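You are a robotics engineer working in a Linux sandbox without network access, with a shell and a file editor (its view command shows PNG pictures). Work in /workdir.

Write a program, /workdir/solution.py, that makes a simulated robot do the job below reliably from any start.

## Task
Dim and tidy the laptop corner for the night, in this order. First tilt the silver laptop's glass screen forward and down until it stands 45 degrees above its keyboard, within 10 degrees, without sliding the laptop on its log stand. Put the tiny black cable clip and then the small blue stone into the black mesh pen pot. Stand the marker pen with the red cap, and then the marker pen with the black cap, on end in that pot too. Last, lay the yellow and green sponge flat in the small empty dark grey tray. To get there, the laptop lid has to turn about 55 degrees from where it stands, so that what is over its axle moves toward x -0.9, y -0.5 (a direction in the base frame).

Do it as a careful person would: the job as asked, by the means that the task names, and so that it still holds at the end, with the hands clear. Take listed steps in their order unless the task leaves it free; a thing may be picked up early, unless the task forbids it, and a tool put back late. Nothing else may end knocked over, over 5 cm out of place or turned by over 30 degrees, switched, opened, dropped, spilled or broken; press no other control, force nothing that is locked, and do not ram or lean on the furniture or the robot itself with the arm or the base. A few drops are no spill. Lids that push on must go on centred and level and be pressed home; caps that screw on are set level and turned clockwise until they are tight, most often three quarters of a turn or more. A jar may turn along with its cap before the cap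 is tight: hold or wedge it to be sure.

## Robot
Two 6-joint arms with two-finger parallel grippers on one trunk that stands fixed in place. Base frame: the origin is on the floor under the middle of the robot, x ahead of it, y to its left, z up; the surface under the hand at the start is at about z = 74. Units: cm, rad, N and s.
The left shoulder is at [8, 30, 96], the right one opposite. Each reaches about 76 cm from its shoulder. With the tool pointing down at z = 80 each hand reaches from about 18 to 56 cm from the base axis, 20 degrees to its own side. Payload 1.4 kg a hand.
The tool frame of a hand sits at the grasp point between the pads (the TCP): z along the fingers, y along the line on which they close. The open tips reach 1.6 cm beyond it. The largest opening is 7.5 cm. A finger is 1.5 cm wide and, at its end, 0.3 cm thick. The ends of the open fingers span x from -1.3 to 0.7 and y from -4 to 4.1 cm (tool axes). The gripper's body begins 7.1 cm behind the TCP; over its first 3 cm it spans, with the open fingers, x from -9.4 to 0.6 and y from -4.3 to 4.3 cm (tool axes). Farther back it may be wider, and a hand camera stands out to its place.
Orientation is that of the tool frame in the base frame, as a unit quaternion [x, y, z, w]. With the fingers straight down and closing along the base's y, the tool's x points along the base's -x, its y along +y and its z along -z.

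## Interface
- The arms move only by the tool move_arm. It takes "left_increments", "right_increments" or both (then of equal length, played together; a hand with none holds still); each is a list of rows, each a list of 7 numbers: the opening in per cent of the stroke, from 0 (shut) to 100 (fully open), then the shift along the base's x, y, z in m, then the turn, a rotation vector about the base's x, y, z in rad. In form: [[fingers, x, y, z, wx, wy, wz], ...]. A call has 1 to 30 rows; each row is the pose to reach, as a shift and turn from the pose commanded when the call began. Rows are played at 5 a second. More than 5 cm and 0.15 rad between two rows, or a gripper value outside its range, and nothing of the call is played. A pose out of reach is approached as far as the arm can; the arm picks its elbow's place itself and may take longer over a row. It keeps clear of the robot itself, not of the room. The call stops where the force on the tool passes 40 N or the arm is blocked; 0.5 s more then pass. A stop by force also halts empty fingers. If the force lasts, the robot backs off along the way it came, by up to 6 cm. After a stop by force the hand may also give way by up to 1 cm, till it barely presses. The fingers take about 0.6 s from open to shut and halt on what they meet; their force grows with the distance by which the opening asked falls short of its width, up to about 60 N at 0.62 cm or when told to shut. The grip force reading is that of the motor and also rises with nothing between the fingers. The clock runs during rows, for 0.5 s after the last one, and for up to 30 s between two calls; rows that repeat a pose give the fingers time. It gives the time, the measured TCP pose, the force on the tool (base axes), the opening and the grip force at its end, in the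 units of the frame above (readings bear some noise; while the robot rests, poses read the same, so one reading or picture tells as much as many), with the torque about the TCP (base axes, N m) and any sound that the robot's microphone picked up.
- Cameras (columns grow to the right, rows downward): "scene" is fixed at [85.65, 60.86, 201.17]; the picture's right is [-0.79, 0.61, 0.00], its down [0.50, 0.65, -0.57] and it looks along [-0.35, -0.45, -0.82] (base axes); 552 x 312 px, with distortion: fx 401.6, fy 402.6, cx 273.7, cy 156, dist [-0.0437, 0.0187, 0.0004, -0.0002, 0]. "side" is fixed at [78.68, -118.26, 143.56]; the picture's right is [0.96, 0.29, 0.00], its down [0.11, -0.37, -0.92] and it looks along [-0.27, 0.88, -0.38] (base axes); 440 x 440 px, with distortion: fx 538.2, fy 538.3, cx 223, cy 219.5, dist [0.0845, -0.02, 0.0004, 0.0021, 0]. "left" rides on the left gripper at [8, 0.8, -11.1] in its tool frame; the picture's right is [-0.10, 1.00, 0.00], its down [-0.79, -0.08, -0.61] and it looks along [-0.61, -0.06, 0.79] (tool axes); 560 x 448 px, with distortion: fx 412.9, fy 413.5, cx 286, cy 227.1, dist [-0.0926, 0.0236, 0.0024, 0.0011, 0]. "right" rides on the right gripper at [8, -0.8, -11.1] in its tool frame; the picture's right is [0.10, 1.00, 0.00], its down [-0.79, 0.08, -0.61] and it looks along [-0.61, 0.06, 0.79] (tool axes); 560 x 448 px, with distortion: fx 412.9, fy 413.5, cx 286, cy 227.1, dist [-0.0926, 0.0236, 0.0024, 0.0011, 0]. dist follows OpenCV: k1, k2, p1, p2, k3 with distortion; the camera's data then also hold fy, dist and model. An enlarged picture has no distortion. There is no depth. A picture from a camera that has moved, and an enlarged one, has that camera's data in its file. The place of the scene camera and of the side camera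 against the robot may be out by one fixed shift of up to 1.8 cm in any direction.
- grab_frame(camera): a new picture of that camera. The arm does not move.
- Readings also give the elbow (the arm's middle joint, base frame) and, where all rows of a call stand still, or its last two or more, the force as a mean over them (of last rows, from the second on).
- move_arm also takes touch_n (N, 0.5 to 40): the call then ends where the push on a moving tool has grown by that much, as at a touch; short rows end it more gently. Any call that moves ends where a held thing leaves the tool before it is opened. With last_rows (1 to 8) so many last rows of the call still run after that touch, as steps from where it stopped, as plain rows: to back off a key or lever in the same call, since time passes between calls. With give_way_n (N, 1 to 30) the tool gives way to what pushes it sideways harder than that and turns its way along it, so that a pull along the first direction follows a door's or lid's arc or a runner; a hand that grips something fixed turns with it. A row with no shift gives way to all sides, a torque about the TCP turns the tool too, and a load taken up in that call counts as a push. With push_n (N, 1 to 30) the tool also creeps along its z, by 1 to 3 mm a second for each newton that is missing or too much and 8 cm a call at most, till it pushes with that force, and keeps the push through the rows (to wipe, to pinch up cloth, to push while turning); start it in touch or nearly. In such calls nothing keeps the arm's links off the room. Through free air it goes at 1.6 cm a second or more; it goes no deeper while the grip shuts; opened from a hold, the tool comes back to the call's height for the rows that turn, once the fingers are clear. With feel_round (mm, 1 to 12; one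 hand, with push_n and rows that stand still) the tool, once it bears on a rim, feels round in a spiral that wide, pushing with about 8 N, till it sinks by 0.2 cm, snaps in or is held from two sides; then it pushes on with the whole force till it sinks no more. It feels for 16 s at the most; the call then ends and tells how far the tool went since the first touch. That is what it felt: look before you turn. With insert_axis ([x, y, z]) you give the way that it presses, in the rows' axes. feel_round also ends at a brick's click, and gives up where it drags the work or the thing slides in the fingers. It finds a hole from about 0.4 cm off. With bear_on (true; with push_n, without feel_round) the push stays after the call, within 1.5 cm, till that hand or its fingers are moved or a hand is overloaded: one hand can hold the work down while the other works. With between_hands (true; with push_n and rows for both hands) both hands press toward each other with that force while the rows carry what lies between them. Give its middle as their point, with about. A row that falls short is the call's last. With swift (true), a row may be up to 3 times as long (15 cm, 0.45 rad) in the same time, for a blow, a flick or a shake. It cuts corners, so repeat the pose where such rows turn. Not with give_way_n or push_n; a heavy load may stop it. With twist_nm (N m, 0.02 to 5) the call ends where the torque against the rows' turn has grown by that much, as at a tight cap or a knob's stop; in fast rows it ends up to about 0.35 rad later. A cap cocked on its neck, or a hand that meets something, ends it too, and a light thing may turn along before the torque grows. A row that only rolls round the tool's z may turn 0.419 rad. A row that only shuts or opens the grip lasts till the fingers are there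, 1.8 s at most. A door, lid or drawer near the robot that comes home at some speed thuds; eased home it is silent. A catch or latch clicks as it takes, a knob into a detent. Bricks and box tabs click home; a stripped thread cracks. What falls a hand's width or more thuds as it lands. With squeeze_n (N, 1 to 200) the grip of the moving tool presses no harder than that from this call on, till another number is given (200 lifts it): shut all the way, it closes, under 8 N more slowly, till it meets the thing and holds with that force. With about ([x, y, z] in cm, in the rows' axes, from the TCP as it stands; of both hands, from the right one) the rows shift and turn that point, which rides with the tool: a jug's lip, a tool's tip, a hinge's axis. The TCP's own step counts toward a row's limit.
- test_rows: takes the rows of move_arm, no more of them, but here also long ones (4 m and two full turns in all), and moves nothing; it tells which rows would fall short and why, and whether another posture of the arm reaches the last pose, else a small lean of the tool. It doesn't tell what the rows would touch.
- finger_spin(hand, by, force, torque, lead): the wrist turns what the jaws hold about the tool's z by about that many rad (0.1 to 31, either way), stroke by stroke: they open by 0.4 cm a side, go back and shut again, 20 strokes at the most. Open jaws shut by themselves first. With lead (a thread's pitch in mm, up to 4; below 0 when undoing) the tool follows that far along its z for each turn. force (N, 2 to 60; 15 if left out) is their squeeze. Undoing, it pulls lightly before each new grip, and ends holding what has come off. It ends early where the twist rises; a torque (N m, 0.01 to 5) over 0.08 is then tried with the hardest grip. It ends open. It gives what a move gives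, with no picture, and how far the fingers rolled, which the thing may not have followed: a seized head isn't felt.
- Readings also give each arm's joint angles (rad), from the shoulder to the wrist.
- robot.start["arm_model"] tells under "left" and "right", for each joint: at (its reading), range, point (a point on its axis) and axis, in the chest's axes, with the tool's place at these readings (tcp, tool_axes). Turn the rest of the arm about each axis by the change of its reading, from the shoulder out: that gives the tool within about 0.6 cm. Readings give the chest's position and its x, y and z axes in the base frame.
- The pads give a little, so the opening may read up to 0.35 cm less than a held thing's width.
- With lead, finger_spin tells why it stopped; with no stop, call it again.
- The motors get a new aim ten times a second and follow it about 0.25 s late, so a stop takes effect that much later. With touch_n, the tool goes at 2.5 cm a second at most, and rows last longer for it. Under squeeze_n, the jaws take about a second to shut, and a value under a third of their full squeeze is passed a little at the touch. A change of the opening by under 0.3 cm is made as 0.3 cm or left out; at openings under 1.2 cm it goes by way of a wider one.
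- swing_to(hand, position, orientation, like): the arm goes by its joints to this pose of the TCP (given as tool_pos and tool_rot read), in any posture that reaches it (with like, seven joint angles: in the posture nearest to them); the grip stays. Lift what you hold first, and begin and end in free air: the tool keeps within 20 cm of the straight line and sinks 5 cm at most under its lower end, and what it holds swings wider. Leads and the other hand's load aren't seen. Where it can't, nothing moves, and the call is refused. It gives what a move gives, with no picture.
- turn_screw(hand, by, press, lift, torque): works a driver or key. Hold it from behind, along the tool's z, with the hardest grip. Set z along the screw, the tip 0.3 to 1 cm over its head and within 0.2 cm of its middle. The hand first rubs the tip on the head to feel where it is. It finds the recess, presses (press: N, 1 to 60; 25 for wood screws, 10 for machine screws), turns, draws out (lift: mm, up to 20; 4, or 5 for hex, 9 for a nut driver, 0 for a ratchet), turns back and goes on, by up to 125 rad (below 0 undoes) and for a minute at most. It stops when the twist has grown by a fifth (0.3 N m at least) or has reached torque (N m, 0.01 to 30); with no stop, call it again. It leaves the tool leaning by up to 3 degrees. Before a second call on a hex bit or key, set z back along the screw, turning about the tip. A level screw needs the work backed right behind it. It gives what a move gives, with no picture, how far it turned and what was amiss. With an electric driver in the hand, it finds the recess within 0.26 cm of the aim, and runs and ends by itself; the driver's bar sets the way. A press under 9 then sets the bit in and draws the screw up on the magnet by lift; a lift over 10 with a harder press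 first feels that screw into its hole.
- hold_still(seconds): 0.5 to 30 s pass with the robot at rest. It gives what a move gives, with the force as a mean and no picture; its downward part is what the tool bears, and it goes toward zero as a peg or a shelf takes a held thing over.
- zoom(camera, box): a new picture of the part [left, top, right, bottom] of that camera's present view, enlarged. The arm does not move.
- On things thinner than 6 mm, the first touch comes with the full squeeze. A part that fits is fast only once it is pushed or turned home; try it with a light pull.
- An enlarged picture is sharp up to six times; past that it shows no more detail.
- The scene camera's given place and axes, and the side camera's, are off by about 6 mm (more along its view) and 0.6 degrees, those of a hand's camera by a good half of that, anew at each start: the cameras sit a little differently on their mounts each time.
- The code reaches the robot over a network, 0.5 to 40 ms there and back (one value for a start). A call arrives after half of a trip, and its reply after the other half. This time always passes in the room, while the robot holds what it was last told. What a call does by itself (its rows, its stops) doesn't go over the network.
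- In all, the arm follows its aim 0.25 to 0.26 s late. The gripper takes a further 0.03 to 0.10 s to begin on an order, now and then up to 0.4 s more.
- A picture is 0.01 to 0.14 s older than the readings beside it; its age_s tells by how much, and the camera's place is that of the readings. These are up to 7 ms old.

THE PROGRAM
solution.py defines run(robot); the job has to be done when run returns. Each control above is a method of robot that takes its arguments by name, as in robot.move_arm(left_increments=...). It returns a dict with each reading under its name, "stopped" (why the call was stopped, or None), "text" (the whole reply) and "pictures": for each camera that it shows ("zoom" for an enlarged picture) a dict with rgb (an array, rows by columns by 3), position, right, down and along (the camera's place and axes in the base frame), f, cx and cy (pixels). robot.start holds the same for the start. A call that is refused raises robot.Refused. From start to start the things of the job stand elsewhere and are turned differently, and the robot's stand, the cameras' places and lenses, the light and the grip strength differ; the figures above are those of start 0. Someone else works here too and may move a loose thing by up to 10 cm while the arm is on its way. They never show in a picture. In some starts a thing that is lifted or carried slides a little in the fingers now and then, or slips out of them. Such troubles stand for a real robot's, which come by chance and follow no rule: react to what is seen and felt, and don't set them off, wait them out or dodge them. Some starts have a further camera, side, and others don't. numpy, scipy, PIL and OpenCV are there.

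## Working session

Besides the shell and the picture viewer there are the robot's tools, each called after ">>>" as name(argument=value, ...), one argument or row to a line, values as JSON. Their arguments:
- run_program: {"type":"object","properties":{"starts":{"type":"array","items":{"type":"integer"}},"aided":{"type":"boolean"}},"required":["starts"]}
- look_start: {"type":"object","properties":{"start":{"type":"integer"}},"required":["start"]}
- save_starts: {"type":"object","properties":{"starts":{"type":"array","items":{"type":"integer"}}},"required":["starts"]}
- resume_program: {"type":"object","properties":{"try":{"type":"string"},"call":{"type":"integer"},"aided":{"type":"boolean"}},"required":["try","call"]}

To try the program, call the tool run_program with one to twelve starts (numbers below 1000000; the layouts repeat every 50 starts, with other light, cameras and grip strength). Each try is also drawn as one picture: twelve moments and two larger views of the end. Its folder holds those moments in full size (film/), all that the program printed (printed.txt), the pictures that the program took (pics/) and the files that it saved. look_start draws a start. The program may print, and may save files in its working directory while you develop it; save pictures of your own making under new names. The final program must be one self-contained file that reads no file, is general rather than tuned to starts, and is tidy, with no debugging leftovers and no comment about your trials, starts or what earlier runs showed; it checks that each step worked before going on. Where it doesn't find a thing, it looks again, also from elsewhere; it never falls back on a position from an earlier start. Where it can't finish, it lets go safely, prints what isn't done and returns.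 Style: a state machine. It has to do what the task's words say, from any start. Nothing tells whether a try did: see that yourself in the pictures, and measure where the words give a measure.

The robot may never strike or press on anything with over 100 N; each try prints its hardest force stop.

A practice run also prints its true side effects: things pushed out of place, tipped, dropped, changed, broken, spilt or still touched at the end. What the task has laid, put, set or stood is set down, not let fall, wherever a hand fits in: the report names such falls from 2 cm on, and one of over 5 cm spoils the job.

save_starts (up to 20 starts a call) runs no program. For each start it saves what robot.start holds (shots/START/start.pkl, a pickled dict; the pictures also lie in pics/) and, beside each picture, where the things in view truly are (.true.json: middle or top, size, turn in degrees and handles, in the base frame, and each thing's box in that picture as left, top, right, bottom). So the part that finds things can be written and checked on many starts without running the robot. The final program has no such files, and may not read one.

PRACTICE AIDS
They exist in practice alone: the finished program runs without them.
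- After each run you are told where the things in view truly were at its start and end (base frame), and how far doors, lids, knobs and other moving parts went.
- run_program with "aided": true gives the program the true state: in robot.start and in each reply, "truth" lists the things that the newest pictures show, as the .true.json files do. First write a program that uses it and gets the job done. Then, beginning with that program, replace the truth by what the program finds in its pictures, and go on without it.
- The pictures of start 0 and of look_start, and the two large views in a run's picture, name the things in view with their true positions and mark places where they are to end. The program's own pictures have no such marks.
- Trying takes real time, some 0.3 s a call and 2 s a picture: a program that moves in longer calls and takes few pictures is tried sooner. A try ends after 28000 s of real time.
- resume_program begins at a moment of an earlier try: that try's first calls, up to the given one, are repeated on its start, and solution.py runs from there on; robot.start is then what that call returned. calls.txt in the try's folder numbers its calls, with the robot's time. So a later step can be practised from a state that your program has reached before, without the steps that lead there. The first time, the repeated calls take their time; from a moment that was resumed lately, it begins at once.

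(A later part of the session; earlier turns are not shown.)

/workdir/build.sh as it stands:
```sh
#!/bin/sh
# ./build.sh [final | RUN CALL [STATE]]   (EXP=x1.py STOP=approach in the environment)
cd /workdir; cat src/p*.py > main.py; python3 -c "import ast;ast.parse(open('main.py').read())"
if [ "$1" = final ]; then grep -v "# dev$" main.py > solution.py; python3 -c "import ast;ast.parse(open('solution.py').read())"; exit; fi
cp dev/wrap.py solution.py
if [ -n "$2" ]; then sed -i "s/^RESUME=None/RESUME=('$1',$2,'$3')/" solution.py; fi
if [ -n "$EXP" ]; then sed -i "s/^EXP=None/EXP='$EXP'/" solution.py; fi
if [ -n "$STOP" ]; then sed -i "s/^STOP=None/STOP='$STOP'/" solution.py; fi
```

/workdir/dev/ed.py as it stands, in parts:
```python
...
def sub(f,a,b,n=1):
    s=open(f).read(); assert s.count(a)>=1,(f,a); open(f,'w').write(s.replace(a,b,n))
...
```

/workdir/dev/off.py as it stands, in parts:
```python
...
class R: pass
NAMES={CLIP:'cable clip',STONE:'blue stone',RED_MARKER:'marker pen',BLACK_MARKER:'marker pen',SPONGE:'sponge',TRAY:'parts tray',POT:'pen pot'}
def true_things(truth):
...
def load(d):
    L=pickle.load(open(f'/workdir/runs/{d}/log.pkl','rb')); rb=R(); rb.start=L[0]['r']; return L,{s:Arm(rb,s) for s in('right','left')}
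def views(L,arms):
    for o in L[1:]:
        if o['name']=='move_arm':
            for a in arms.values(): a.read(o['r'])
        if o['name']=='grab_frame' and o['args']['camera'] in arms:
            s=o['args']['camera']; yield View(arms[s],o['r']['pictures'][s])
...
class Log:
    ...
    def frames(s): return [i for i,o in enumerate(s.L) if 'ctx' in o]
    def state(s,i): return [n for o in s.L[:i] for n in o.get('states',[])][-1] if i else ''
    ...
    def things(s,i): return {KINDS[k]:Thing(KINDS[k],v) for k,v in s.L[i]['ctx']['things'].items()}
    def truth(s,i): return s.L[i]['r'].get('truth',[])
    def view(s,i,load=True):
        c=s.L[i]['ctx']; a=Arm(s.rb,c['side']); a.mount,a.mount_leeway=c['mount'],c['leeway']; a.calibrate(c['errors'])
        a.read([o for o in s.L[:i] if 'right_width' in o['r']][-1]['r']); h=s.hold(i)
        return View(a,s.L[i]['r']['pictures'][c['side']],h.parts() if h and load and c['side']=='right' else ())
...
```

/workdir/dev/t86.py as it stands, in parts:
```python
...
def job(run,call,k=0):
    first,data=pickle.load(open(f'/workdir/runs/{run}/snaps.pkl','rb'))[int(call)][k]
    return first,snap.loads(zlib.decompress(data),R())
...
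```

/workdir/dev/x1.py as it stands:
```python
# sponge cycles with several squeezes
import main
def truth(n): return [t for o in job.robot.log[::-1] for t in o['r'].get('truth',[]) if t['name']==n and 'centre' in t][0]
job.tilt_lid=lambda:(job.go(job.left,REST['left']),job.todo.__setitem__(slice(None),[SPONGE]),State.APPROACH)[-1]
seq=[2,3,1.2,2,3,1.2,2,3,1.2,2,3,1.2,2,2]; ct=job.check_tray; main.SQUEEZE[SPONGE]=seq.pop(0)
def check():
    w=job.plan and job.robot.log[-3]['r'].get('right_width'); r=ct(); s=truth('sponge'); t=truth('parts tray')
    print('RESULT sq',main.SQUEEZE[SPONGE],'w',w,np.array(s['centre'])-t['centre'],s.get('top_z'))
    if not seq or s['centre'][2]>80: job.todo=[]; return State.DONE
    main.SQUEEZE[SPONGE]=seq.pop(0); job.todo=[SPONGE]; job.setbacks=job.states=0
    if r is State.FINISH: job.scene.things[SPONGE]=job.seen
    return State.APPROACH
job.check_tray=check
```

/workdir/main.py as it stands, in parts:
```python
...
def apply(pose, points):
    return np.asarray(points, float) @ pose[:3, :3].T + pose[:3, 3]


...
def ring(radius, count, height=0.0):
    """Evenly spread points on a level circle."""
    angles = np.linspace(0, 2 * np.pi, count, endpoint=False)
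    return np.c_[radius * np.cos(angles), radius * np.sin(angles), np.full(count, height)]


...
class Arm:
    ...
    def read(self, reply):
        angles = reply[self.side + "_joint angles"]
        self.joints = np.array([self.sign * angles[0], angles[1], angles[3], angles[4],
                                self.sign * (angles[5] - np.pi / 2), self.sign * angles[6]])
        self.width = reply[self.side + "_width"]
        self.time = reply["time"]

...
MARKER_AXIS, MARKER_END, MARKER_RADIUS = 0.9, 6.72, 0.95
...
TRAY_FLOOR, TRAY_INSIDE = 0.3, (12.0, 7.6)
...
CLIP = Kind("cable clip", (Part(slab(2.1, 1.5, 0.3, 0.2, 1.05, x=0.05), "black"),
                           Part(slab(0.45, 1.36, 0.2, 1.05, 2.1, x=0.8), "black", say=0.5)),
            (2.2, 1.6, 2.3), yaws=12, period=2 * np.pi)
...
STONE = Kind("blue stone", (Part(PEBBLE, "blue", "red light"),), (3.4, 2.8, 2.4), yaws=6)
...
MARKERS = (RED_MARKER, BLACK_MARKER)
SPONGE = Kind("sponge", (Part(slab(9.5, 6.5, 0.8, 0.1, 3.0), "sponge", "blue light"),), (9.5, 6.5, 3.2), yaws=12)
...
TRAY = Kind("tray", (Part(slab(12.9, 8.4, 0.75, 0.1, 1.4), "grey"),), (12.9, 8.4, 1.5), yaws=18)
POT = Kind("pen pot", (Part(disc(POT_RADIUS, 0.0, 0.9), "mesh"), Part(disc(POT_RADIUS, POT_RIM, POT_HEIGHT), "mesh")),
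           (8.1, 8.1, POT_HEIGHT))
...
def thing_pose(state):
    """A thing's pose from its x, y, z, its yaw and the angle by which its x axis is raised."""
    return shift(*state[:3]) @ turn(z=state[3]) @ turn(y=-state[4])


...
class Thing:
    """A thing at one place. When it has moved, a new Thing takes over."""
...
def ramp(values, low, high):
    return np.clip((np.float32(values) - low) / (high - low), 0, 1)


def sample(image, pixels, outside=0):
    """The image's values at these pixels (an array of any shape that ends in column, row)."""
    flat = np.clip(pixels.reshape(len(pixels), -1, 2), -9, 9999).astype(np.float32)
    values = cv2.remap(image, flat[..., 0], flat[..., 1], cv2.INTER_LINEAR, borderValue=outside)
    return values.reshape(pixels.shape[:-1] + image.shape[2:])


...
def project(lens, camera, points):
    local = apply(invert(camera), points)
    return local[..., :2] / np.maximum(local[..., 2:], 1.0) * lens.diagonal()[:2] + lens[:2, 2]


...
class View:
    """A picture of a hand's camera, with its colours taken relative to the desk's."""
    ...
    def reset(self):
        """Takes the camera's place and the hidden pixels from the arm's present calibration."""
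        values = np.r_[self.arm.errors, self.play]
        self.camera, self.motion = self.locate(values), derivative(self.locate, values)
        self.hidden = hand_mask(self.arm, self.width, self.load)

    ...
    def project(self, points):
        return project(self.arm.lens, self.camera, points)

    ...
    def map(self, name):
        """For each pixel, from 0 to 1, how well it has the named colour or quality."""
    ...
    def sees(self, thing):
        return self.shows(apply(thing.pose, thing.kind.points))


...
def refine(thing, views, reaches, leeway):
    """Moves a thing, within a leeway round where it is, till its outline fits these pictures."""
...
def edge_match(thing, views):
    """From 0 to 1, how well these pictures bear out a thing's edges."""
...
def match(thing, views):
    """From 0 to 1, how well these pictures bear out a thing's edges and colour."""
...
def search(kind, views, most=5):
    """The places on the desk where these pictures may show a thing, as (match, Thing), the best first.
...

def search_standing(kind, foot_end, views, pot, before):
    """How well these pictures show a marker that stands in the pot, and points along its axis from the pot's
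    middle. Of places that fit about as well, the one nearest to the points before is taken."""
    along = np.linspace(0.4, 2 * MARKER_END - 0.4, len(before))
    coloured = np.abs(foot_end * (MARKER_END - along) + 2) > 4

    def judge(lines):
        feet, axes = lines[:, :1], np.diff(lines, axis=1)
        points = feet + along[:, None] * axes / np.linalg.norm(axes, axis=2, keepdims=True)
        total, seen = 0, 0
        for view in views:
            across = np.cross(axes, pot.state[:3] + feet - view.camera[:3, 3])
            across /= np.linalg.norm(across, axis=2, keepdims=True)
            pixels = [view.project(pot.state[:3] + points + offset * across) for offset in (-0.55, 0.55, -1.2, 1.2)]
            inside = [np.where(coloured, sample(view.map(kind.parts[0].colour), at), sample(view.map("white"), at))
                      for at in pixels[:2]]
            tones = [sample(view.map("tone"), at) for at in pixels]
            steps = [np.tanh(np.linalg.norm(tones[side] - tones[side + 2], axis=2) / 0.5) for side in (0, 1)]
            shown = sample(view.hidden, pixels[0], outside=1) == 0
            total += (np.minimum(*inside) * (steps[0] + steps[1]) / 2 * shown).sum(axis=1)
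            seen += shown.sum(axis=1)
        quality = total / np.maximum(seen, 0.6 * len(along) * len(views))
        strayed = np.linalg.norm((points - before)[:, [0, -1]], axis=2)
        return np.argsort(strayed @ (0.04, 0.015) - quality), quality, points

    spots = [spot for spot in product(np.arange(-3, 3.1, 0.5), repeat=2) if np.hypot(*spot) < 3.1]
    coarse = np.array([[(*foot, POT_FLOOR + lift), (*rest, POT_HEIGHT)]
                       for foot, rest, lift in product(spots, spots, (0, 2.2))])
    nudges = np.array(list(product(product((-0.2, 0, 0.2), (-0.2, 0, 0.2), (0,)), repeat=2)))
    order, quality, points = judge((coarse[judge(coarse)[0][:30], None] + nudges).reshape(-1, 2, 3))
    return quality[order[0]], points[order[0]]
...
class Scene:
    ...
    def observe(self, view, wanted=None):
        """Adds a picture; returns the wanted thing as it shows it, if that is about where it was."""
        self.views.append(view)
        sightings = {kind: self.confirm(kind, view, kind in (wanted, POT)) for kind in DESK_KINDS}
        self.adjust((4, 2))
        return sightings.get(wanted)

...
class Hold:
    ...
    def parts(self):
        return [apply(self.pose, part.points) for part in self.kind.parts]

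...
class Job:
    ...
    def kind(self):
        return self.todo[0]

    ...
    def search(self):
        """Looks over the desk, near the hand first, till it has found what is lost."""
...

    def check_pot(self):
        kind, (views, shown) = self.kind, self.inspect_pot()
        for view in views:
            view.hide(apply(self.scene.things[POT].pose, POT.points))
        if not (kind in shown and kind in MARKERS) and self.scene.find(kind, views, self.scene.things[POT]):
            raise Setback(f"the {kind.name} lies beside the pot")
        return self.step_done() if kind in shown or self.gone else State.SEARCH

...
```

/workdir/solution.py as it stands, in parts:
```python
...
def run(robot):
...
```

View /workdir/view/a.png

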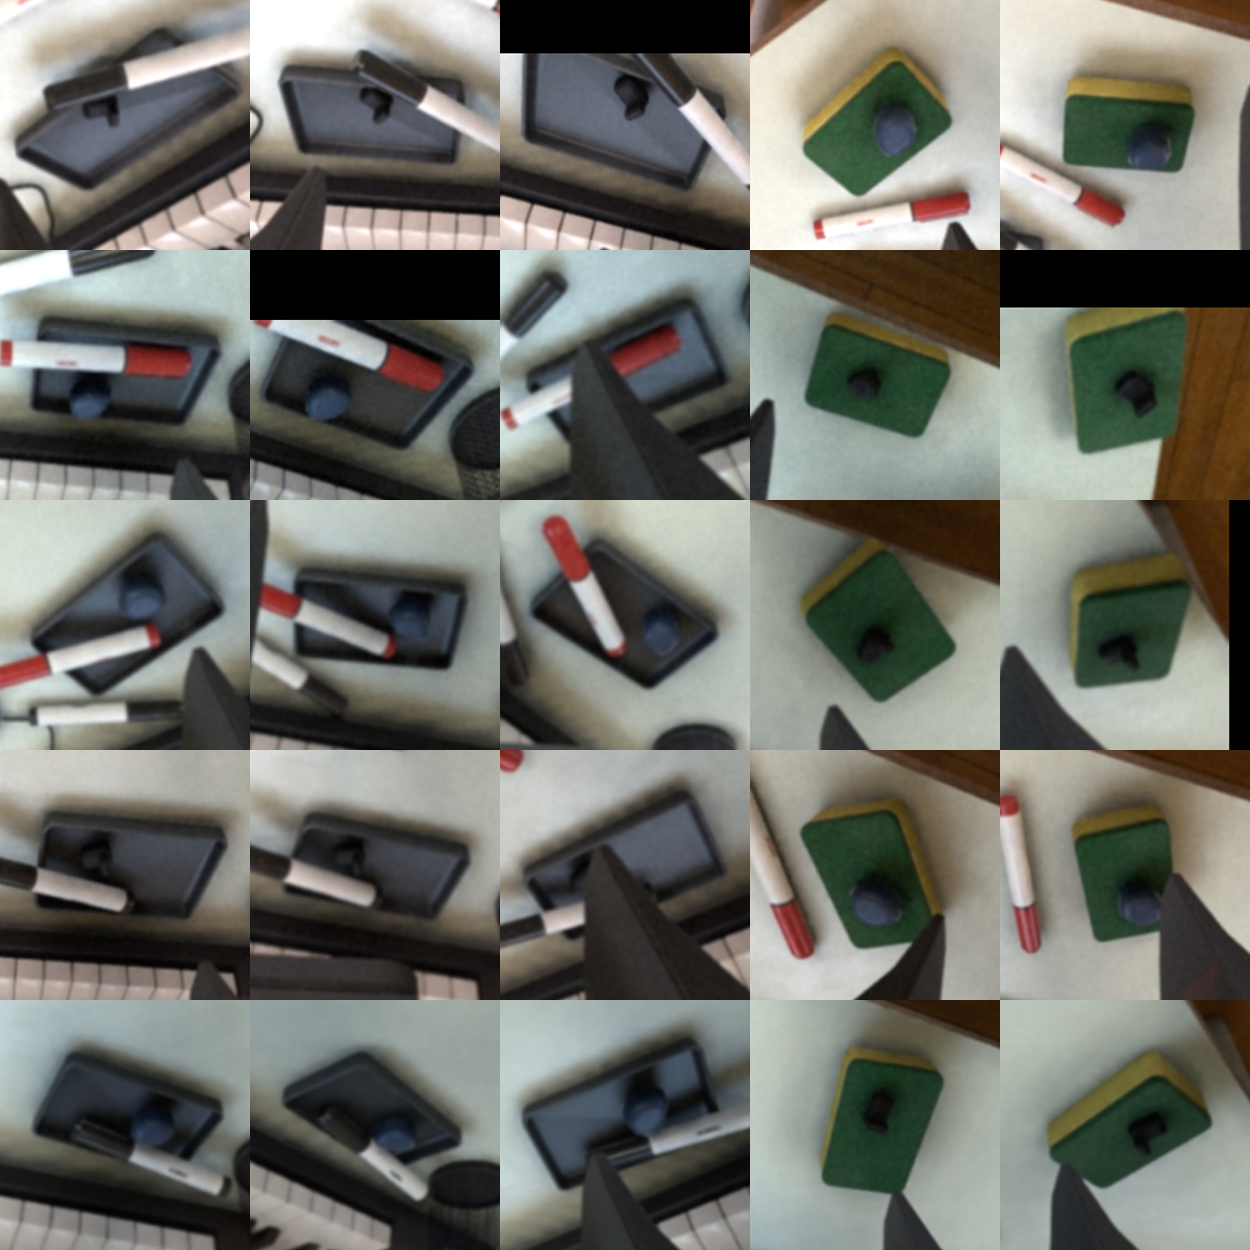

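```bash
cd /workdir; cat dev/ed.py; cat > /tmp/e.py <<'EOF'
from ed import *
sub(V,'''def search_standing(kind, foot_end, views, pot, before):
    """How well these pictures show a marker that stands in the pot, and points along its axis from the pot's
    middle. Of places that fit about as well, the one nearest to the points before is taken."""
    along = np.linspace(0.4, 2 * MARKER_END - 0.4, len(before))
    coloured = np.abs(foot_end * (MARKER_END - along) + 2) > 4

    def judge(lines):
        feet, axes = lines[:, :1], np.diff(lines, axis=1)
        points = feet + along[:, None] * axes / np.linalg.norm(axes, axis=2, keepdims=True)
        total, seen = 0, 0
        for view in views:
            across = np.cross(axes, pot.state[:3] + feet - view.camera[:3, 3])
            across /= np.linalg.norm(across, axis=2, keepdims=True)
            pixels = [view.project(pot.state[:3] + points + offset * across) for offset in (-0.55, 0.55, -1.2, 1.2)]
            inside = [np.where(coloured, sample(view.map(kind.parts[0].colour), at), sample(view.map("white"), at))
                      for at in pixels[:2]]
            tones = [sample(view.map("tone"), at) for at in pixels]
            steps = [np.tanh(np.linalg.norm(tones[side] - tones[side + 2], axis=2) / 0.5) for side in (0, 1)]
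            shown = sample(view.hidden, pixels[0], outside=1) == 0
            total += (np.minimum(*inside) * (steps[0] + steps[1]) / 2 * shown).sum(axis=1)
            seen += shown.sum(axis=1)
        quality = total / np.maximum(seen, 0.6 * len(along) * len(views))
''','''def marker_likeness(kind, views, lines, xs):
    """From 0 to 1, how well these pictures show a marker on each of many lines. A line is given by its points,
    which lie at these x of the marker's own axes."""
    coloured, total, seen = np.abs(xs + 2) > 4, 0, 0
    for view in views:
        across = np.cross(lines[:, -1:] - lines[:, :1], lines[:, :1] - view.camera[:3, 3])
        across /= np.linalg.norm(across, axis=2, keepdims=True)
        pixels = [view.project(lines + offset * across) for offset in (-0.55, 0.55, -1.2, 1.2)]
        inside = [np.where(coloured, sample(view.map(kind.parts[0].colour), at), sample(view.map("white"), at))
                  for at in pixels[:2]]
        tones = [sample(view.map("tone"), at) for at in pixels]
        steps = [np.tanh(np.linalg.norm(tones[side] - tones[side + 2], axis=2) / 0.5) for side in (0, 1)]
        shown = sample(view.hidden, pixels[0], outside=1) == 0
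        total += (np.minimum(*inside) * (steps[0] + steps[1]) / 2 * shown).sum(axis=1)
        seen += shown.sum(axis=1)
    return total / np.maximum(seen, 0.6 * len(xs) * len(views))


def search_propped(kind, views, support):
    """The marker as it lies across another thing, or None."""
    xs = np.linspace(-6.35, 6.35, 13)

    def best(states, count):
        yaw, pitch = states[:, 3:4], states[:, 4:]
        axes = np.c_[np.cos(yaw) * np.cos(pitch), np.sin(yaw) * np.cos(pitch), np.sin(pitch)]
        lines = np.array_split(states[:, None, :3] + xs[:, None] * axes[:, None], len(states) // 2000 + 1)
        quality = np.concatenate([marker_likeness(kind, views, some, xs) for some in lines])
        return quality.max(), states[np.argsort(-quality)[:count]]

    xy = [np.arange(-size / 2 - 3.5, size / 2 + 3.6, 0.8) for size in support.kind.size[:2]]
    spots = apply(support.pose, list(product(*xy, (support.kind.size[2] + 0.7,))))
    turns = list(product(np.arange(0, 2 * np.pi, 0.13), (-0.2, 0, 0.2)))
    states = np.c_[np.repeat(spots, len(turns), axis=0), np.tile(turns, (len(spots), 1))]
    nudges = np.array(list(product((-1, 0, 1), repeat=5))) * (0.3, 0.3, 0.3, 0.05, 0.06)
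    for count, share in ((40, 1), (10, 1), (5, 0.5)):
        states = (best(states, count)[1][:, None] + share * nudges).reshape(-1, 5)
    quality, (state,) = best(states, 1)
    marker = Thing(kind, np.r_[apply(thing_pose(state), (0, 0, -MARKER_AXIS)), state[3:]], "tone")
    return quality, refine(marker, views, (4,), np.array([0.3, 0.3, 0.3, 0.05, 0.05]))


def search_standing(kind, foot_end, views, pot, before):
    """How well these pictures show a marker that stands in the pot, and points along its axis from the pot's
    middle. Of places that fit about as well, the one nearest to the points before is taken."""
    along = np.linspace(0.4, 2 * MARKER_END - 0.4, len(before))

    def judge(lines):
        feet, axes = lines[:, :1], np.diff(lines, axis=1)
        points = feet + along[:, None] * axes / np.linalg.norm(axes, axis=2, keepdims=True)
        quality = marker_likeness(kind, views, pot.state[:3] + points, foot_end * (MARKER_END - along))
''')
EOF
PYTHONPATH=dev python3 /tmp/e.py; ./build.sh; cd dev; cat > t99.py <<'EOF'
from off import *
from t86 import job
def cases():
    for d in '215 216 221 224 225'.split():
        G=Log(f'051_start{d}'); F=G.frames()[-10:]; yield d,G,F
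    G=Log('050_start206'); yield '206',G,[i for i in G.frames() if i>=96][:14]
    G=Log('050_start203'); F=G.frames(); k=[i for i,o in enumerate(G.L) if 'search' in o.get('states',[])][-2]; yield '203',G,[i for i in F if i>k][:14]
def truths(G,F):
    o={}
    for i in F:
        for t in G.truth(i):
            if 'centre' in t: o[(t['name'],str(t['centre']))]=t
    return list(o.values())
if __name__=='__main__':
  ims=[]
  for d,G,F in cases():
    vs=[G.view(i) for i in F]; th=G.things(F[0]); T=[t for t in truths(G,F) if t['name']=='marker pen']; print(d,[(t['centre'],t['yaw']) for t in T])
    for K in MARKERS:
        for n in (2,4,len(vs)):
            u=sorted(vs[:n],key=lambda v:-v.sees(th[TRAY]))[:4]; t0=time.time(); q,m=search_propped(K,u,th[TRAY])
            plain=search(K,vs[:n])[:1]
            print('  ',K.name[16:19],n,round(q,2),apply(m.pose,(0,0,.9)),m.state[3:]*[57.3,1],'match %.2f'%match(m,u),'%.1fs'%(time.time()-t0),'plain',[(round(float(a),2),b.state[:2]) for a,b in plain])
EOF
python3 t99.py
```

```text
G,A,V,S,P,J=('/workdir/src/'+n for n in('p1_geometry.py','p2_arm.py','p3_vision.py','p4_scene.py','p5_plans.py','p6_job.py'))
def sub(f,a,b,n=1):
    s=open(f).read(); assert s.count(a)>=1,(f,a); open(f,'w').write(s.replace(a,b,n))
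def between(f,a,b,new):
    s=open(f).read(); i=s.index(a); j=s.index(b,i+1); open(f,'w').write(s[:i]+new+s[j:])
215 [([48.9, -28.3, 75.0], 70.0), ([57.6, -29.4, 76.3], -123.0)]
   red 2 0.43 [ 58.17 -29.53  75.49] [218.49   0.33] match 0.00 3.2s plain [(0.89, array([ 48.79, -27.92]))]
   red 4 0.52 [ 56.99 -28.98  76.85] [216.92   0.33] match 0.00 5.5s plain [(0.76, array([ 48.67, -28.02]))]
   red 10 0.56 [ 57.55 -29.28  76.27] [227.77   0.17] match 0.00 5.7s plain [(0.81, array([ 48.59, -28.01]))]
   bla 2 0.69 [ 58.48 -28.93  75.67] [243.69  -0.1 ] match 0.67 3.7s plain [(0.47, array([60.19,  9.12]))]
   bla 4 0.73 [ 57.52 -28.86  76.44] [237.28  -0.02] match 0.60 7.0s plain [(0.35, array([ 56.8 , -33.92]))]
   bla 10 0.78 [ 57.99 -29.21  75.96] [234.52   0.07] match 0.70 7.1s plain [(0.43, array([ 64.8, -34. ]))]
216 [([53.6, -24.2, 76.1], 88.0), ([47.9, -28.6, 74.8], 113.0)]
   red 2 0.87 [ 53.14 -23.5   76.18] [74.84 -0.33] match 0.75 4.0s plain [(0.58, array([ 54.14, -24.08]))]
   red 4 0.89 [ 53.22 -24.1   76.23] [87.71 -0.1 ] match 0.71 6.6s plain [(0.32, array([ 54.09, -23.44]))]
   red 10 0.83 [ 53.29 -24.01  76.2 ] [88.19 -0.09] match 0.70 7.2s plain [(0.51, array([ 54.17, -24.05]))]
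   bla 2 0.59 [ 47.36 -29.36  75.97] [120.87   0.21] match 0.66 4.2s plain [(0.48, array([ 52.4 , -21.71]))]
   bla 4 0.85 [ 47.42 -28.72  75.49] [109.94  -0.08] match 0.86 7.3s plain [(0.83, array([ 47.67, -28.49]))]
   bla 10 0.76 [ 47.48 -28.46  75.33] [111.36  -0.06] match 0.74 6.7s plain [(0.81, array([ 47.77, -28.42]))]
221 [([45.7, -31.4, 76.3], -111.0), ([53.6, -33.0, 75.0], 60.0)]
   red 2 0.51 [ 47.13 -26.45  75.76] [63.77 -0.31] match 0.07 2.9s plain [(0.41, array([70.71, -2.98]))]
   red 4 0.98 [ 45.36 -31.05  76.62] [249.86   0.13] match 0.72 6.0s plain [(0.38, array([ 46.37, -30.22]))]
   red 10 0.95 [ 45.45 -30.96  76.48] [249.31   0.14] match 0.77 5.6s plain [(0.45, array([ 46.24, -31.32]))]
   bla 2 0.71 [ 53.24 -32.42  75.25] [71.41  0.25] match 0.73 2.3s plain [(0.78, array([ 53.5 , -32.49]))]
   bla 4 0.74 [ 47.18 -26.4   75.71] [66.15 -0.27] match 0.59 4.9s plain [(0.48, array([ 49.22, -26.03]))]
   bla 10 0.79 [ 53.53 -32.11  75.14] [56.91 -0.09] match 0.65 5.1s plain [(0.47, array([ 49.24, -26.02]))]
224 [([37.1, -27.0, 75.0], 25.0), ([56.5, -27.1, 76.4], -111.0)]
   red 2 0.45 [ 57.46 -25.67  75.59] [239.17   0.32] match 0.00 2.9s plain [(0.0, array([13.5, -3. ]))]
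   red 4 0.54 [ 56.3  -26.98  76.45] [243.24   0.25] match 0.00 5.5s plain [(0.83, array([ 36.87, -26.77]))]
   red 10 0.62 [ 57.83 -23.45  75.69] [62.91 -0.25] match 0.00 7.9s plain [(0.71, array([ 37.04, -26.57]))]
   bla 2 0.86 [ 57.06 -23.2   76.53] [67.57 -0.18] match 0.61 3.9s plain [(0.77, array([ 57.85, -26.93]))]
   bla 4 0.85 [ 56.57 -26.83  76.21] [244.09   0.24] match 0.75 5.7s plain [(0.72, array([ 57.87, -26.89]))]
   bla 10 0.94 [ 56.9  -26.67  75.92] [253.91   0.07] match 0.74 6.4s plain [(0.55, array([ 57.68, -26.99]))]
225 [([11.7, -28.4, 0.8], 156.0), ([52.7, -18.3, 76.1], -96.0)]
   red 2 0.63 [ 52.53 -18.27  76.54] [253.55   0.19] match 0.00 2.7s plain []
   red 4 0.53 [ 53.64 -14.62  75.88] [69.03 -0.26] match 0.00 4.6s plain []
   red 10 0.51 [ 54.47 -12.48  75.69] [76.12 -0.02] match 0.00 4.7s plain []
   bla 2 0.88 [ 53.   -18.06  76.08] [269.09  -0.17] match 0.66 3.5s plain [(0.42, array([ 68.69, -52.04]))]
   bla 4 0.87 [ 53.06 -17.86  76.03] [267.25  -0.13] match 0.64 6.9s plain [(0.42, array([ 68.69, -52.04]))]
   bla 10 0.78 [ 53.37 -17.81  75.71] [268.73  -0.16] match 0.63 7.2s plain [(0.29, array([40.16, 14.25]))]
206 [([50.1, -29.7, 76.3], -51.0), ([46.0, -15.0, 74.9], -90.0)]
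   red 2 0.84 [ 50.2  -29.26  76.09] [309.18  -0.14] match 0.89 3.5s plain [(0.43, array([ 51.58, -28.33]))]
   red 4 0.85 [ 50.45 -29.45  75.79] [309.48  -0.16] match 0.79 6.7s plain [(0.39, array([ 48.84, -31.02]))]
   red 14 0.86 [ 50.17 -29.25  76.1 ] [309.76  -0.15] match 0.89 6.7s plain [(0.4, array([ 48.87, -31.05]))]
   bla 2 0.59 [ 50.75 -29.78  75.8 ] [312.46  -0.24] match 0.00 3.1s plain [(0.77, array([ 46.02, -14.39]))]
   bla 4 0.58 [ 47.63 -26.16  76.59] [127.46   0.1 ] match 0.28 5.8s plain [(0.77, array([ 46.02, -14.4 ]))]
   bla 14 0.56 [ 50.76 -29.83  75.8 ] [313.55  -0.26] match 0.00 7.3s plain [(0.71, array([ 46.15, -14.34]))]
203 [([55.3, -12.9, 81.1], 173.0), ([53.2, -28.8, 76.2], -14.0)]
   red 2 0.56 [ 50.24 -27.59  75.96] [164.61   0.01] match 0.00 3.6s plain [(0.39, array([ 63.6, -11.8]))]
   red 4 0.61 [ 54.73 -28.71  75.67] [347.92  -0.17] match 0.00 5.4s plain [(0.0, array([37.5, -8.7]))]
   red 14 0.57 [ 49.66 -27.55  76.21] [167.31   0.11] match 0.00 5.9s plain [(0.02, array([75.95, -3.77]))]
   bla 2 0.85 [ 53.51 -28.59  76.29] [345.53  -0.06] match 0.67 3.5s plain [(0.58, array([67.9 , -7.02]))]
   bla 4 0.85 [ 53.63 -28.51  75.91] [346.23  -0.11] match 0.75 6.5s plain [(0.42, array([72.95,  6.78]))]
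   bla 14 0.82 [ 53.75 -28.49  75.83] [346.63  -0.11] match 0.65 7.1s plain [(0.31, array([ 69.25, -65.97]))]
```

```bash
cd /workdir; cat > /tmp/e.py <<'EOF'
from ed import *
sub(V,'''def search_standing(kind, foot_end''','''def search_on_top(kind, views, support):
    """The stone or the clip as it lies in the tray or on the sponge. All round, the stone is bluer than they
    are and the clip darker."""
    half, level = (np.array(TRAY_INSIDE) / 2, TRAY_FLOOR) if support.kind is TRAY else (np.array([4.5, 3.0]), 3.2)
    spots = np.array(list(product(*(np.arange(0.8 - reach, reach - 0.7, 0.25) for reach in half), (level,))))
    radius = kind.size[1] / 2
    inner, outer = spots[:, None] + ring(0.6 * radius, 12, 0.8 * radius), spots[:, None] + ring(radius + 1.2, 12)
    total, seen = 0, 0
    for view in views:
        image = view.map("blueness") if kind is STONE else -np.log(cv2.blur(view.map("light"), (5, 5)))
        pixels = [view.project(apply(support.pose, points)) for points in (inner, outer)]
        shown = sum(sample(view.hidden, at, outside=1) for at in pixels) == 0
        total += (sample(image, pixels[0]) - sample(image, pixels[1])) * shown
        seen += shown
    contrasts = np.where((np.abs(outer[..., :2]) < half).all(axis=2), total / np.maximum(seen, 2), np.nan)
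    quality = np.nanpercentile(contrasts, 25, axis=1)
    seeds = [Thing(kind, (*apply(support.pose, spots[quality.argmax()]), yaw, 0), "tone")
             for yaw in np.arange(0, kind.period - 0.1, np.pi / 4)]
    fits = [refine(seed, views, (7, 4), np.array([0.3, 0.3, 0.03, 0.3, 1e-3])) for seed in seeds]
    return quality.max(), max(fits, key=lambda thing: edge_match(thing, views))


def search_standing(kind, foot_end''')
EOF
PYTHONPATH=dev python3 /tmp/e.py; ./build.sh; cd dev; cat > t100.py <<'EOF'
from off import *
from t86 import job
from t99 import truths
def replay(run,call,k,F,G):
    _,D=job(run,call,k); S,a=D['scene'],D['right']; vs=[]
    for v in S.views: v.maps={}
    for i in F:
        a.read([o for o in G.L[:i] if 'right_width' in o['r']][-1]['r']); v=View(a,G.L[i]['r']['pictures']['right']); S.observe(v,POT); vs.append(v)
    return D,vs
def sets(run,state):
    G=Log(run); Sn=pickle.load(open(f'/workdir/runs/{run}/snaps.pkl','rb')); cs=sorted(Sn)
    for c in cs:
        for k,(n,_) in enumerate(Sn[c]):
            if n==state and k==len(Sn[c])-1:
                end=min([x for x in cs if x>c]+[9999]); F=[i for i in G.frames() if c<i<=end]
                if len(F)>=4: yield (c,G,F,*replay(run,c,k,F,G))
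if __name__=='__main__':
  for d in '215 216 221 224 225'.split():
    for c,G,F,D,vs in sets(f'051_start{d}','check_pot'):
        S=D['scene']; T=truths(G,F); print(d,c,[(t['name'][-5:],t['centre'],t['yaw']) for t in T if t['name'] in('cable clip','blue stone')])
        for K in (CLIP,STONE):
            for sup in (TRAY,SPONGE):
                u=sorted(vs,key=lambda v:-v.sees(S.things[sup]))[:4]; t0=time.time(); q,m=search_on_top(K,u,S.things[sup])
                print('   ',K.name[-5:],sup.name[:4],round(q,2),m.state[:4]*[1,1,1,57.3],'%.2f'%edge_match(m,u),end=' |')
            print()
EOF
python3 t100.py
```

```text
(no output)
```

```bash
cd /workdir/dev; cat ../runs/051_start215/trace.txt | cut -c1-400 | tail -12
```

```text
[0 t0] survey [17 t28] find_lid [26 t72] tilt_lid [32 t72] check_lid The screen stands at 46 degrees.
Done: tilt the laptop's screen to 45 degrees.
[34 t117] approach [38 t129] grasp Setback in AIM: a pose is out of reach
[43 t142] recover Setback in AIM: a pose is out of reach
[44 t143] recover DROP cable clip tray [ 59.36 -32.56  76.54]
Done: put the cable clip into the pot.
[52 t161] approach [57 t177] grasp DROP blue stone sponge [ 40.17 -22.94  79.2 ]
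Done: put the blue stone into the pot.
[76 t216] approach [80 t236] grasp DROP marker with the red cap sponge [ 44.65 -27.45  80.08]
Done: stand the marker with the red cap in the pot.
[99 t278] approach [103 t289] grasp DROP marker with the black cap tray [ 59.04 -29.95  77.41]
Done: stand the marker with the black cap in the pot.
```

```bash
cd /workdir/dev; python3 - <<'EOF'
s=open('t100.py').read()
s=s.replace("S,a=D['scene'],D['right']; vs=[]","S,a=D['scene'],D['right']; vs=[]\n    if run[:3]=='051':\n        for K in DESK_KINDS:\n            if K.name not in G.L[F[0]]['ctx']['things']: S.things.pop(K,None)")
s=s.replace("if n==state and k==len(Sn[c])-1:","if n in state and k==len(Sn[c])-1:").replace("'check_pot')","('grasp','recover'))")
open('t100.py','w').write(s)
EOF
python3 t100.py
```

```text
215 57 [(' clip', [58.6, -34.1, 75.5], 49.0), ('stone', [39.5, -23.1, 78.4], 154.0)]
     clip tray 0.83 [ 57.57 -32.78  74.29 331.24] 0.56 |     clip spon 0.25 [ 38.06 -22.2   77.21  85.34] 0.69 |
    stone tray 0.02 [ 62.6  -32.01  74.31  79.14] 0.48 |    stone spon 0.2 [ 40.25 -23.05  77.22  17.3 ] 0.52 |
215 80 [(' clip', [58.6, -34.1, 75.5], 49.0), ('stone', [39.5, -23.1, 78.4], 154.0)]
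     clip tray 0.85 [ 57.38 -33.35  74.3   85.61] 0.57 |     clip spon 0.29 [ 37.86 -22.35  77.21 175.88] 0.66 |
    stone tray 0.02 [ 57.85 -31.7   74.3  142.73] 0.49 |    stone spon 0.2 [ 40.22 -23.03  77.22  16.07] 0.58 |
215 103 [(' clip', [58.6, -34.1, 75.5], 49.0), ('stone', [39.5, -23.1, 78.4], 154.0)]
     clip tray 0.84 [ 58.8  -33.43  74.3  141.83] 0.49 |     clip spon 0.39 [ 38.37 -22.37  77.23 217.84] 0.63 |
    stone tray 0.04 [ 57.73 -31.45  74.3  153.58] 0.34 |    stone spon 0.24 [ 39.83 -22.93  77.22   1.34] 0.60 |
216 56 [(' clip', [29.6, -9.8, 78.4], 136.0), ('stone', [57.8, -24.0, 75.6], 140.0)]
     clip tray 0.49 [ 56.33 -23.48  74.3  135.99] 0.72 |     clip spon 0.42 [ 29.17  -8.74  77.22 283.85] 0.63 |
    stone tray 0.34 [ 57.37 -23.69  74.3  142.37] 0.68 |    stone spon 0.03 [ 31.34 -10.59  77.23  -1.26] 0.29 |
216 81 [(' clip', [29.6, -9.8, 78.4], 136.0), ('stone', [57.8, -24.0, 75.6], 140.0)]
     clip tray 0.7 [ 56.32 -23.76  74.3  168.62] 0.61 |     clip spon 0.39 [ 29.05  -8.51  77.22 283.42] 0.67 |
    stone tray 0.4 [ 52.69 -16.51  74.3   46.1 ] 0.48 |    stone spon 0.03 [ 30.77 -10.97  77.23 102.32] 0.44 |
216 105 [(' clip', [29.6, -9.8, 78.4], 136.0), ('stone', [57.8, -24.0, 75.6], 140.0)]
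     clip tray 0.8 [ 56.33 -23.61  74.29 252.09] 0.50 |     clip spon 0.74 [ 29.23  -9.4   77.23 102.13] 0.60 |
    stone tray 0.44 [ 57.8  -23.56  74.3  137.94] 0.85 |    stone spon 0.07 [ 30.72 -11.48  77.23 126.21] 0.41 |
221 51 [(' clip', [26.5, -18.0, 78.4], -177.0), ('stone', [44.3, -24.5, 75.6], -108.0)]
     clip tray 0.68 [ 42.66 -23.52  74.3   94.77] 0.66 |     clip spon 0.39 [ 26.31 -17.51  77.22 170.92] 0.95 |
    stone tray 0.26 [ 44.08 -24.08  74.3   78.73] 0.73 |    stone spon 0.02 [ 25.75 -20.34  77.22  39.15] 0.24 |
221 74 [(' clip', [26.5, -18.0, 78.4], -177.0), ('stone', [44.3, -24.5, 75.6], -108.0)]
     clip tray 0.8 [ 48.96 -30.61  74.3    9.75] 0.45 |     clip spon 0.44 [ 26.25 -17.51  77.21 178.13] 0.94 |
    stone tray 0.28 [ 44.74 -24.63  74.3   -4.6 ] 0.46 |    stone spon 0.02 [ 25.52 -19.43  77.22 -10.02] 0.39 |
221 97 [(' clip', [26.5, -18.0, 78.4], -177.0), ('stone', [44.3, -24.5, 75.6], -108.0)]
     clip tray 0.86 [ 49.56 -28.6   74.31 263.76] 0.54 |     clip spon 0.89 [ 26.28 -17.51  77.21 179.54] 0.86 |
    stone tray 0.31 [ 43.82 -24.53  74.31   0.37] 0.55 |    stone spon 0.05 [ 24.98 -20.21  77.21  -2.64] 0.28 |
224 51 [(' clip', [54.6, -24.3, 75.5], 115.0), ('stone', [34.1, -19.0, 78.4], 76.0)]
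     clip tray 1.18 [ 54.01 -24.12  74.31 138.31] 0.67 |     clip spon 0.11 [ 32.43 -18.57  77.22 265.01] 0.67 |
    stone tray 0.08 [ 52.35 -26.47  74.3   93.62] 0.56 |    stone spon 0.09 [ 34.49 -18.71  77.22 124.17] 0.37 |
224 77 [(' clip', [54.6, -24.3, 75.5], 115.0), ('stone', [34.1, -19.0, 78.4], 76.0)]
     clip tray 1.22 [ 54.09 -24.16  74.31 136.07] 0.71 |     clip spon 0.06 [ 35.24 -16.08  77.22 209.97] 0.45 |
    stone tray 0.05 [ 53.67 -26.64  74.3  143.17] 0.53 |    stone spon 0.07 [ 34.92 -19.06  77.22 131.86] 0.53 |
224 130 [(' clip', [54.6, -24.3, 75.5], 115.0), ('stone', [34.1, -19.0, 78.4], 76.0)]
     clip tray 0.73 [ 53.55 -24.16  74.3  274.09] 0.43 |     clip spon 0.75 [ 32.96 -18.87  77.24 258.92] 0.60 |
    stone tray 0.05 [ 52.8  -26.49  74.3   38.86] 0.54 |    stone spon 0.22 [ 34.18 -18.73  77.24  67.65] 0.64 |
225 59 [(' clip', [28.1, -20.7, 78.4], -55.0), ('stone', [49.6, -19.4, 75.6], -48.0)]
     clip tray 0.86 [ 48.1  -18.6   74.3  188.75] 0.63 |     clip spon 0.3 [ 27.79 -20.01  77.22 309.15] 0.74 |
    stone tray 0.31 [ 51.01 -18.39  74.31  34.34] 0.47 |    stone spon 0.02 [ 25.17 -23.85  77.22  93.34] 0.40 |
225 82 [(' clip', [26.6, -22.5, 78.4], 0.0), ('stone', [49.6, -19.4, 75.6], -48.0)]
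     clip tray 0.81 [ 48.04 -18.77  74.29 250.71] 0.54 |     clip spon 0.42 [ 26.42 -22.17  77.22  -0.06] 0.75 |
    stone tray 0.31 [ 51.   -18.68  74.31 157.51] 0.47 |    stone spon 0.01 [ 25.13 -23.91  77.22  94.22] 0.50 |
225 105 [(' clip', [26.6, -22.5, 78.4], 0.0), ('stone', [49.6, -19.4, 75.6], -48.0)]
     clip tray 0.8 [ 48.2  -18.75  74.3  247.97] 0.53 |     clip spon 0.81 [ 26.51 -22.03  77.23  -4.35] 0.76 |
    stone tray 0.28 [ 49.7  -19.01  74.31  93.74] 0.68 |    stone spon 0.07 [ 25.44 -23.75  77.22  39.59] 0.37 |
```

```bash
cd /workdir/dev; cat > t101.py <<'EOF'
from t100 import *
import pickle
data=[]
for d in '215 216 221 224 225'.split():
    c,G,F,D,vs=next(sets(f'051_start{d}',('grasp','recover')))
    data.append((d,D,vs,truths(G,F)))
X,Y=np.meshgrid(np.arange(-7,7,.1),np.arange(-5,5,.1)); ims=[]
for d,D,vs,T in data:
    S=D['scene']
    for sup,z in ((TRAY,1.0),(SPONGE,3.9)):
        P=apply(S.things[sup].pose,np.dstack([X,Y,X*0+z])); row=[]
        for group in (vs,S.views[:8]):
            px=[v.project(P) for v in group]; sh=np.array([sample(v.hidden,a,1)==0 for v,a in zip(group,px)])
            L=np.array([np.log(sample(v.map('light'),a)+.02) for v,a in zip(group,px)]); B=np.array([sample(v.map('tone'),a) for v,a in zip(group,px)]); B=B[...,2]-B[...,1]-np.log(group[0].desk_colour[2]/group[0].desk_colour[1])
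            n=np.maximum(sh.sum(0),1)
            row+=[ramp((L*sh).sum(0)/n,-2.6,-.6),ramp(np.where(sh,L,-9).max(0),-2.6,-.6),ramp((B*sh).sum(0)/n,-.4,.5)]
        ims.append(np.hstack(row))
cv2.imwrite('/workdir/view/a.png',cv2.resize((np.vstack(ims)*255).astype(np.uint8),None,fx=1.2,fy=1.2))
EOF
python3 t101.py
```

```text
Traceback (most recent call last):
  File "/workdir/dev/t101.py", line 13, in <module>
    px=[v.project(P) for v in group]; sh=np.array([sample(v.hidden,a,1)==0 for v,a in zip(group,px)])
                                                          ^^^^^^^^
AttributeError: 'View' object has no attribute 'hidden'. Did you mean: 'hide'?
```

View /workdir/view/a.png

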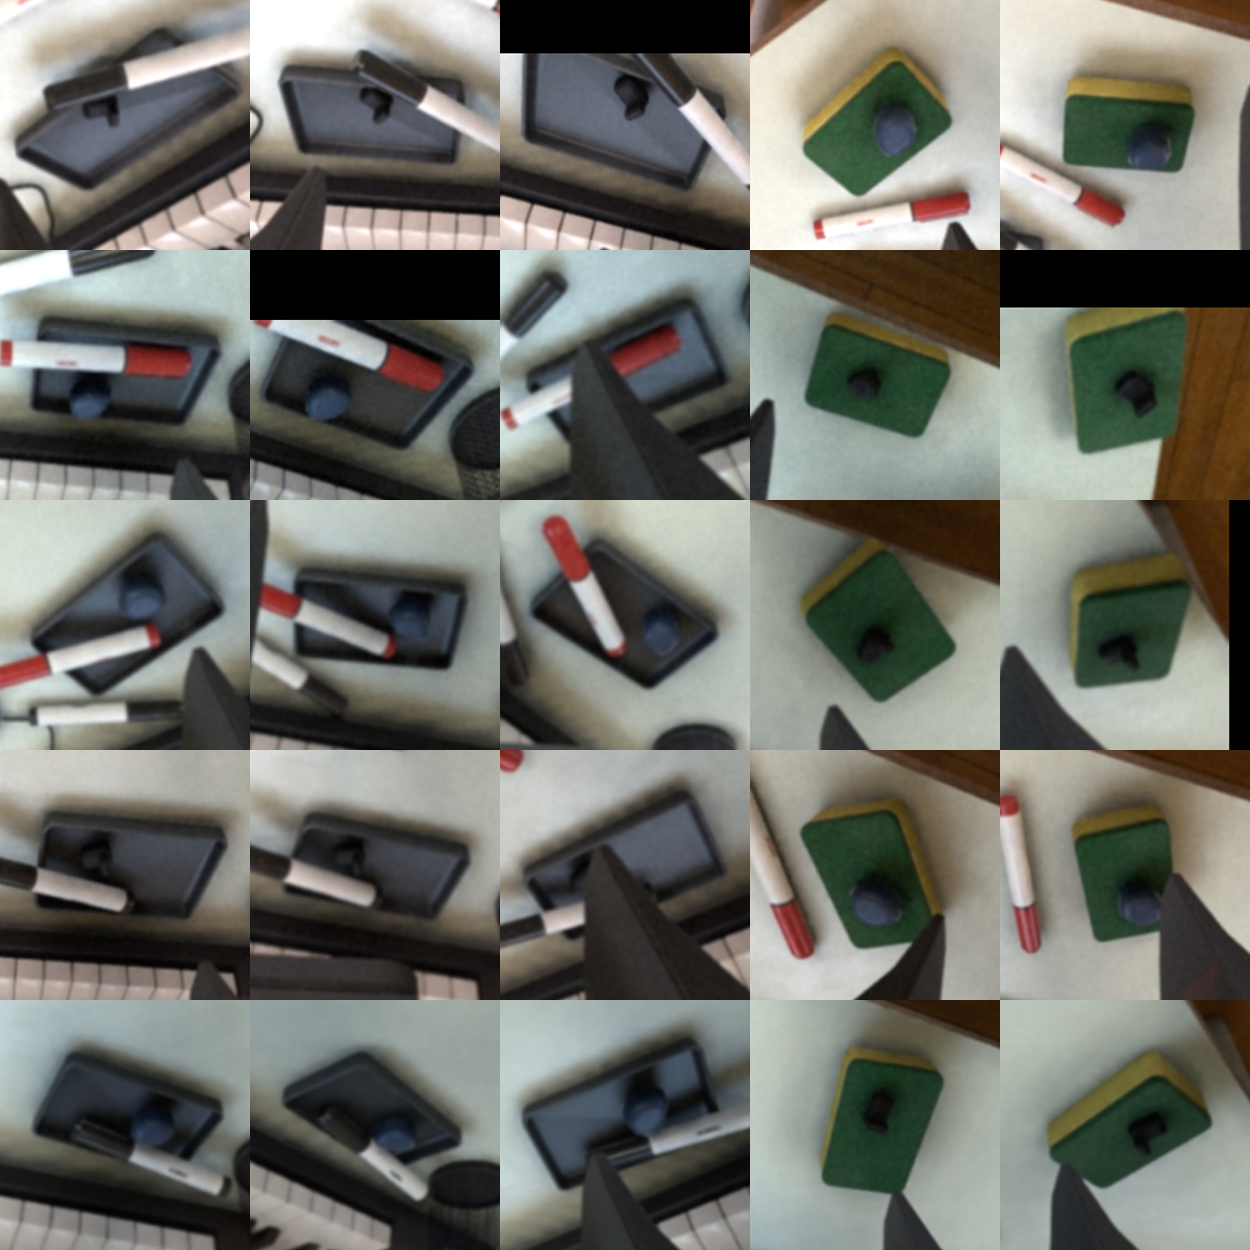

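```bash
cd /workdir/dev; cat >> t100.py <<'EOF'
def survey_views(G,D):
    a=D['right']; out=[]
    for i,old in zip(G.frames()[:8],D['scene'].views):
        a.read([o for o in G.L[:i] if 'right_width' in o['r']][-1]['r']); v=View(a,G.L[i]['r']['pictures']['right']); v.play=old.play; v.reset(); out.append(v)
    return out
EOF
sed -i 's/data.append((d,D,vs,truths(G,F)))/data.append((d,D,vs,survey_views(G,D)))/; s/for group in (vs,S.views\[:8\])/for group in (vs,T)/' t101.py; python3 t101.py
```

```text
(no output)
```

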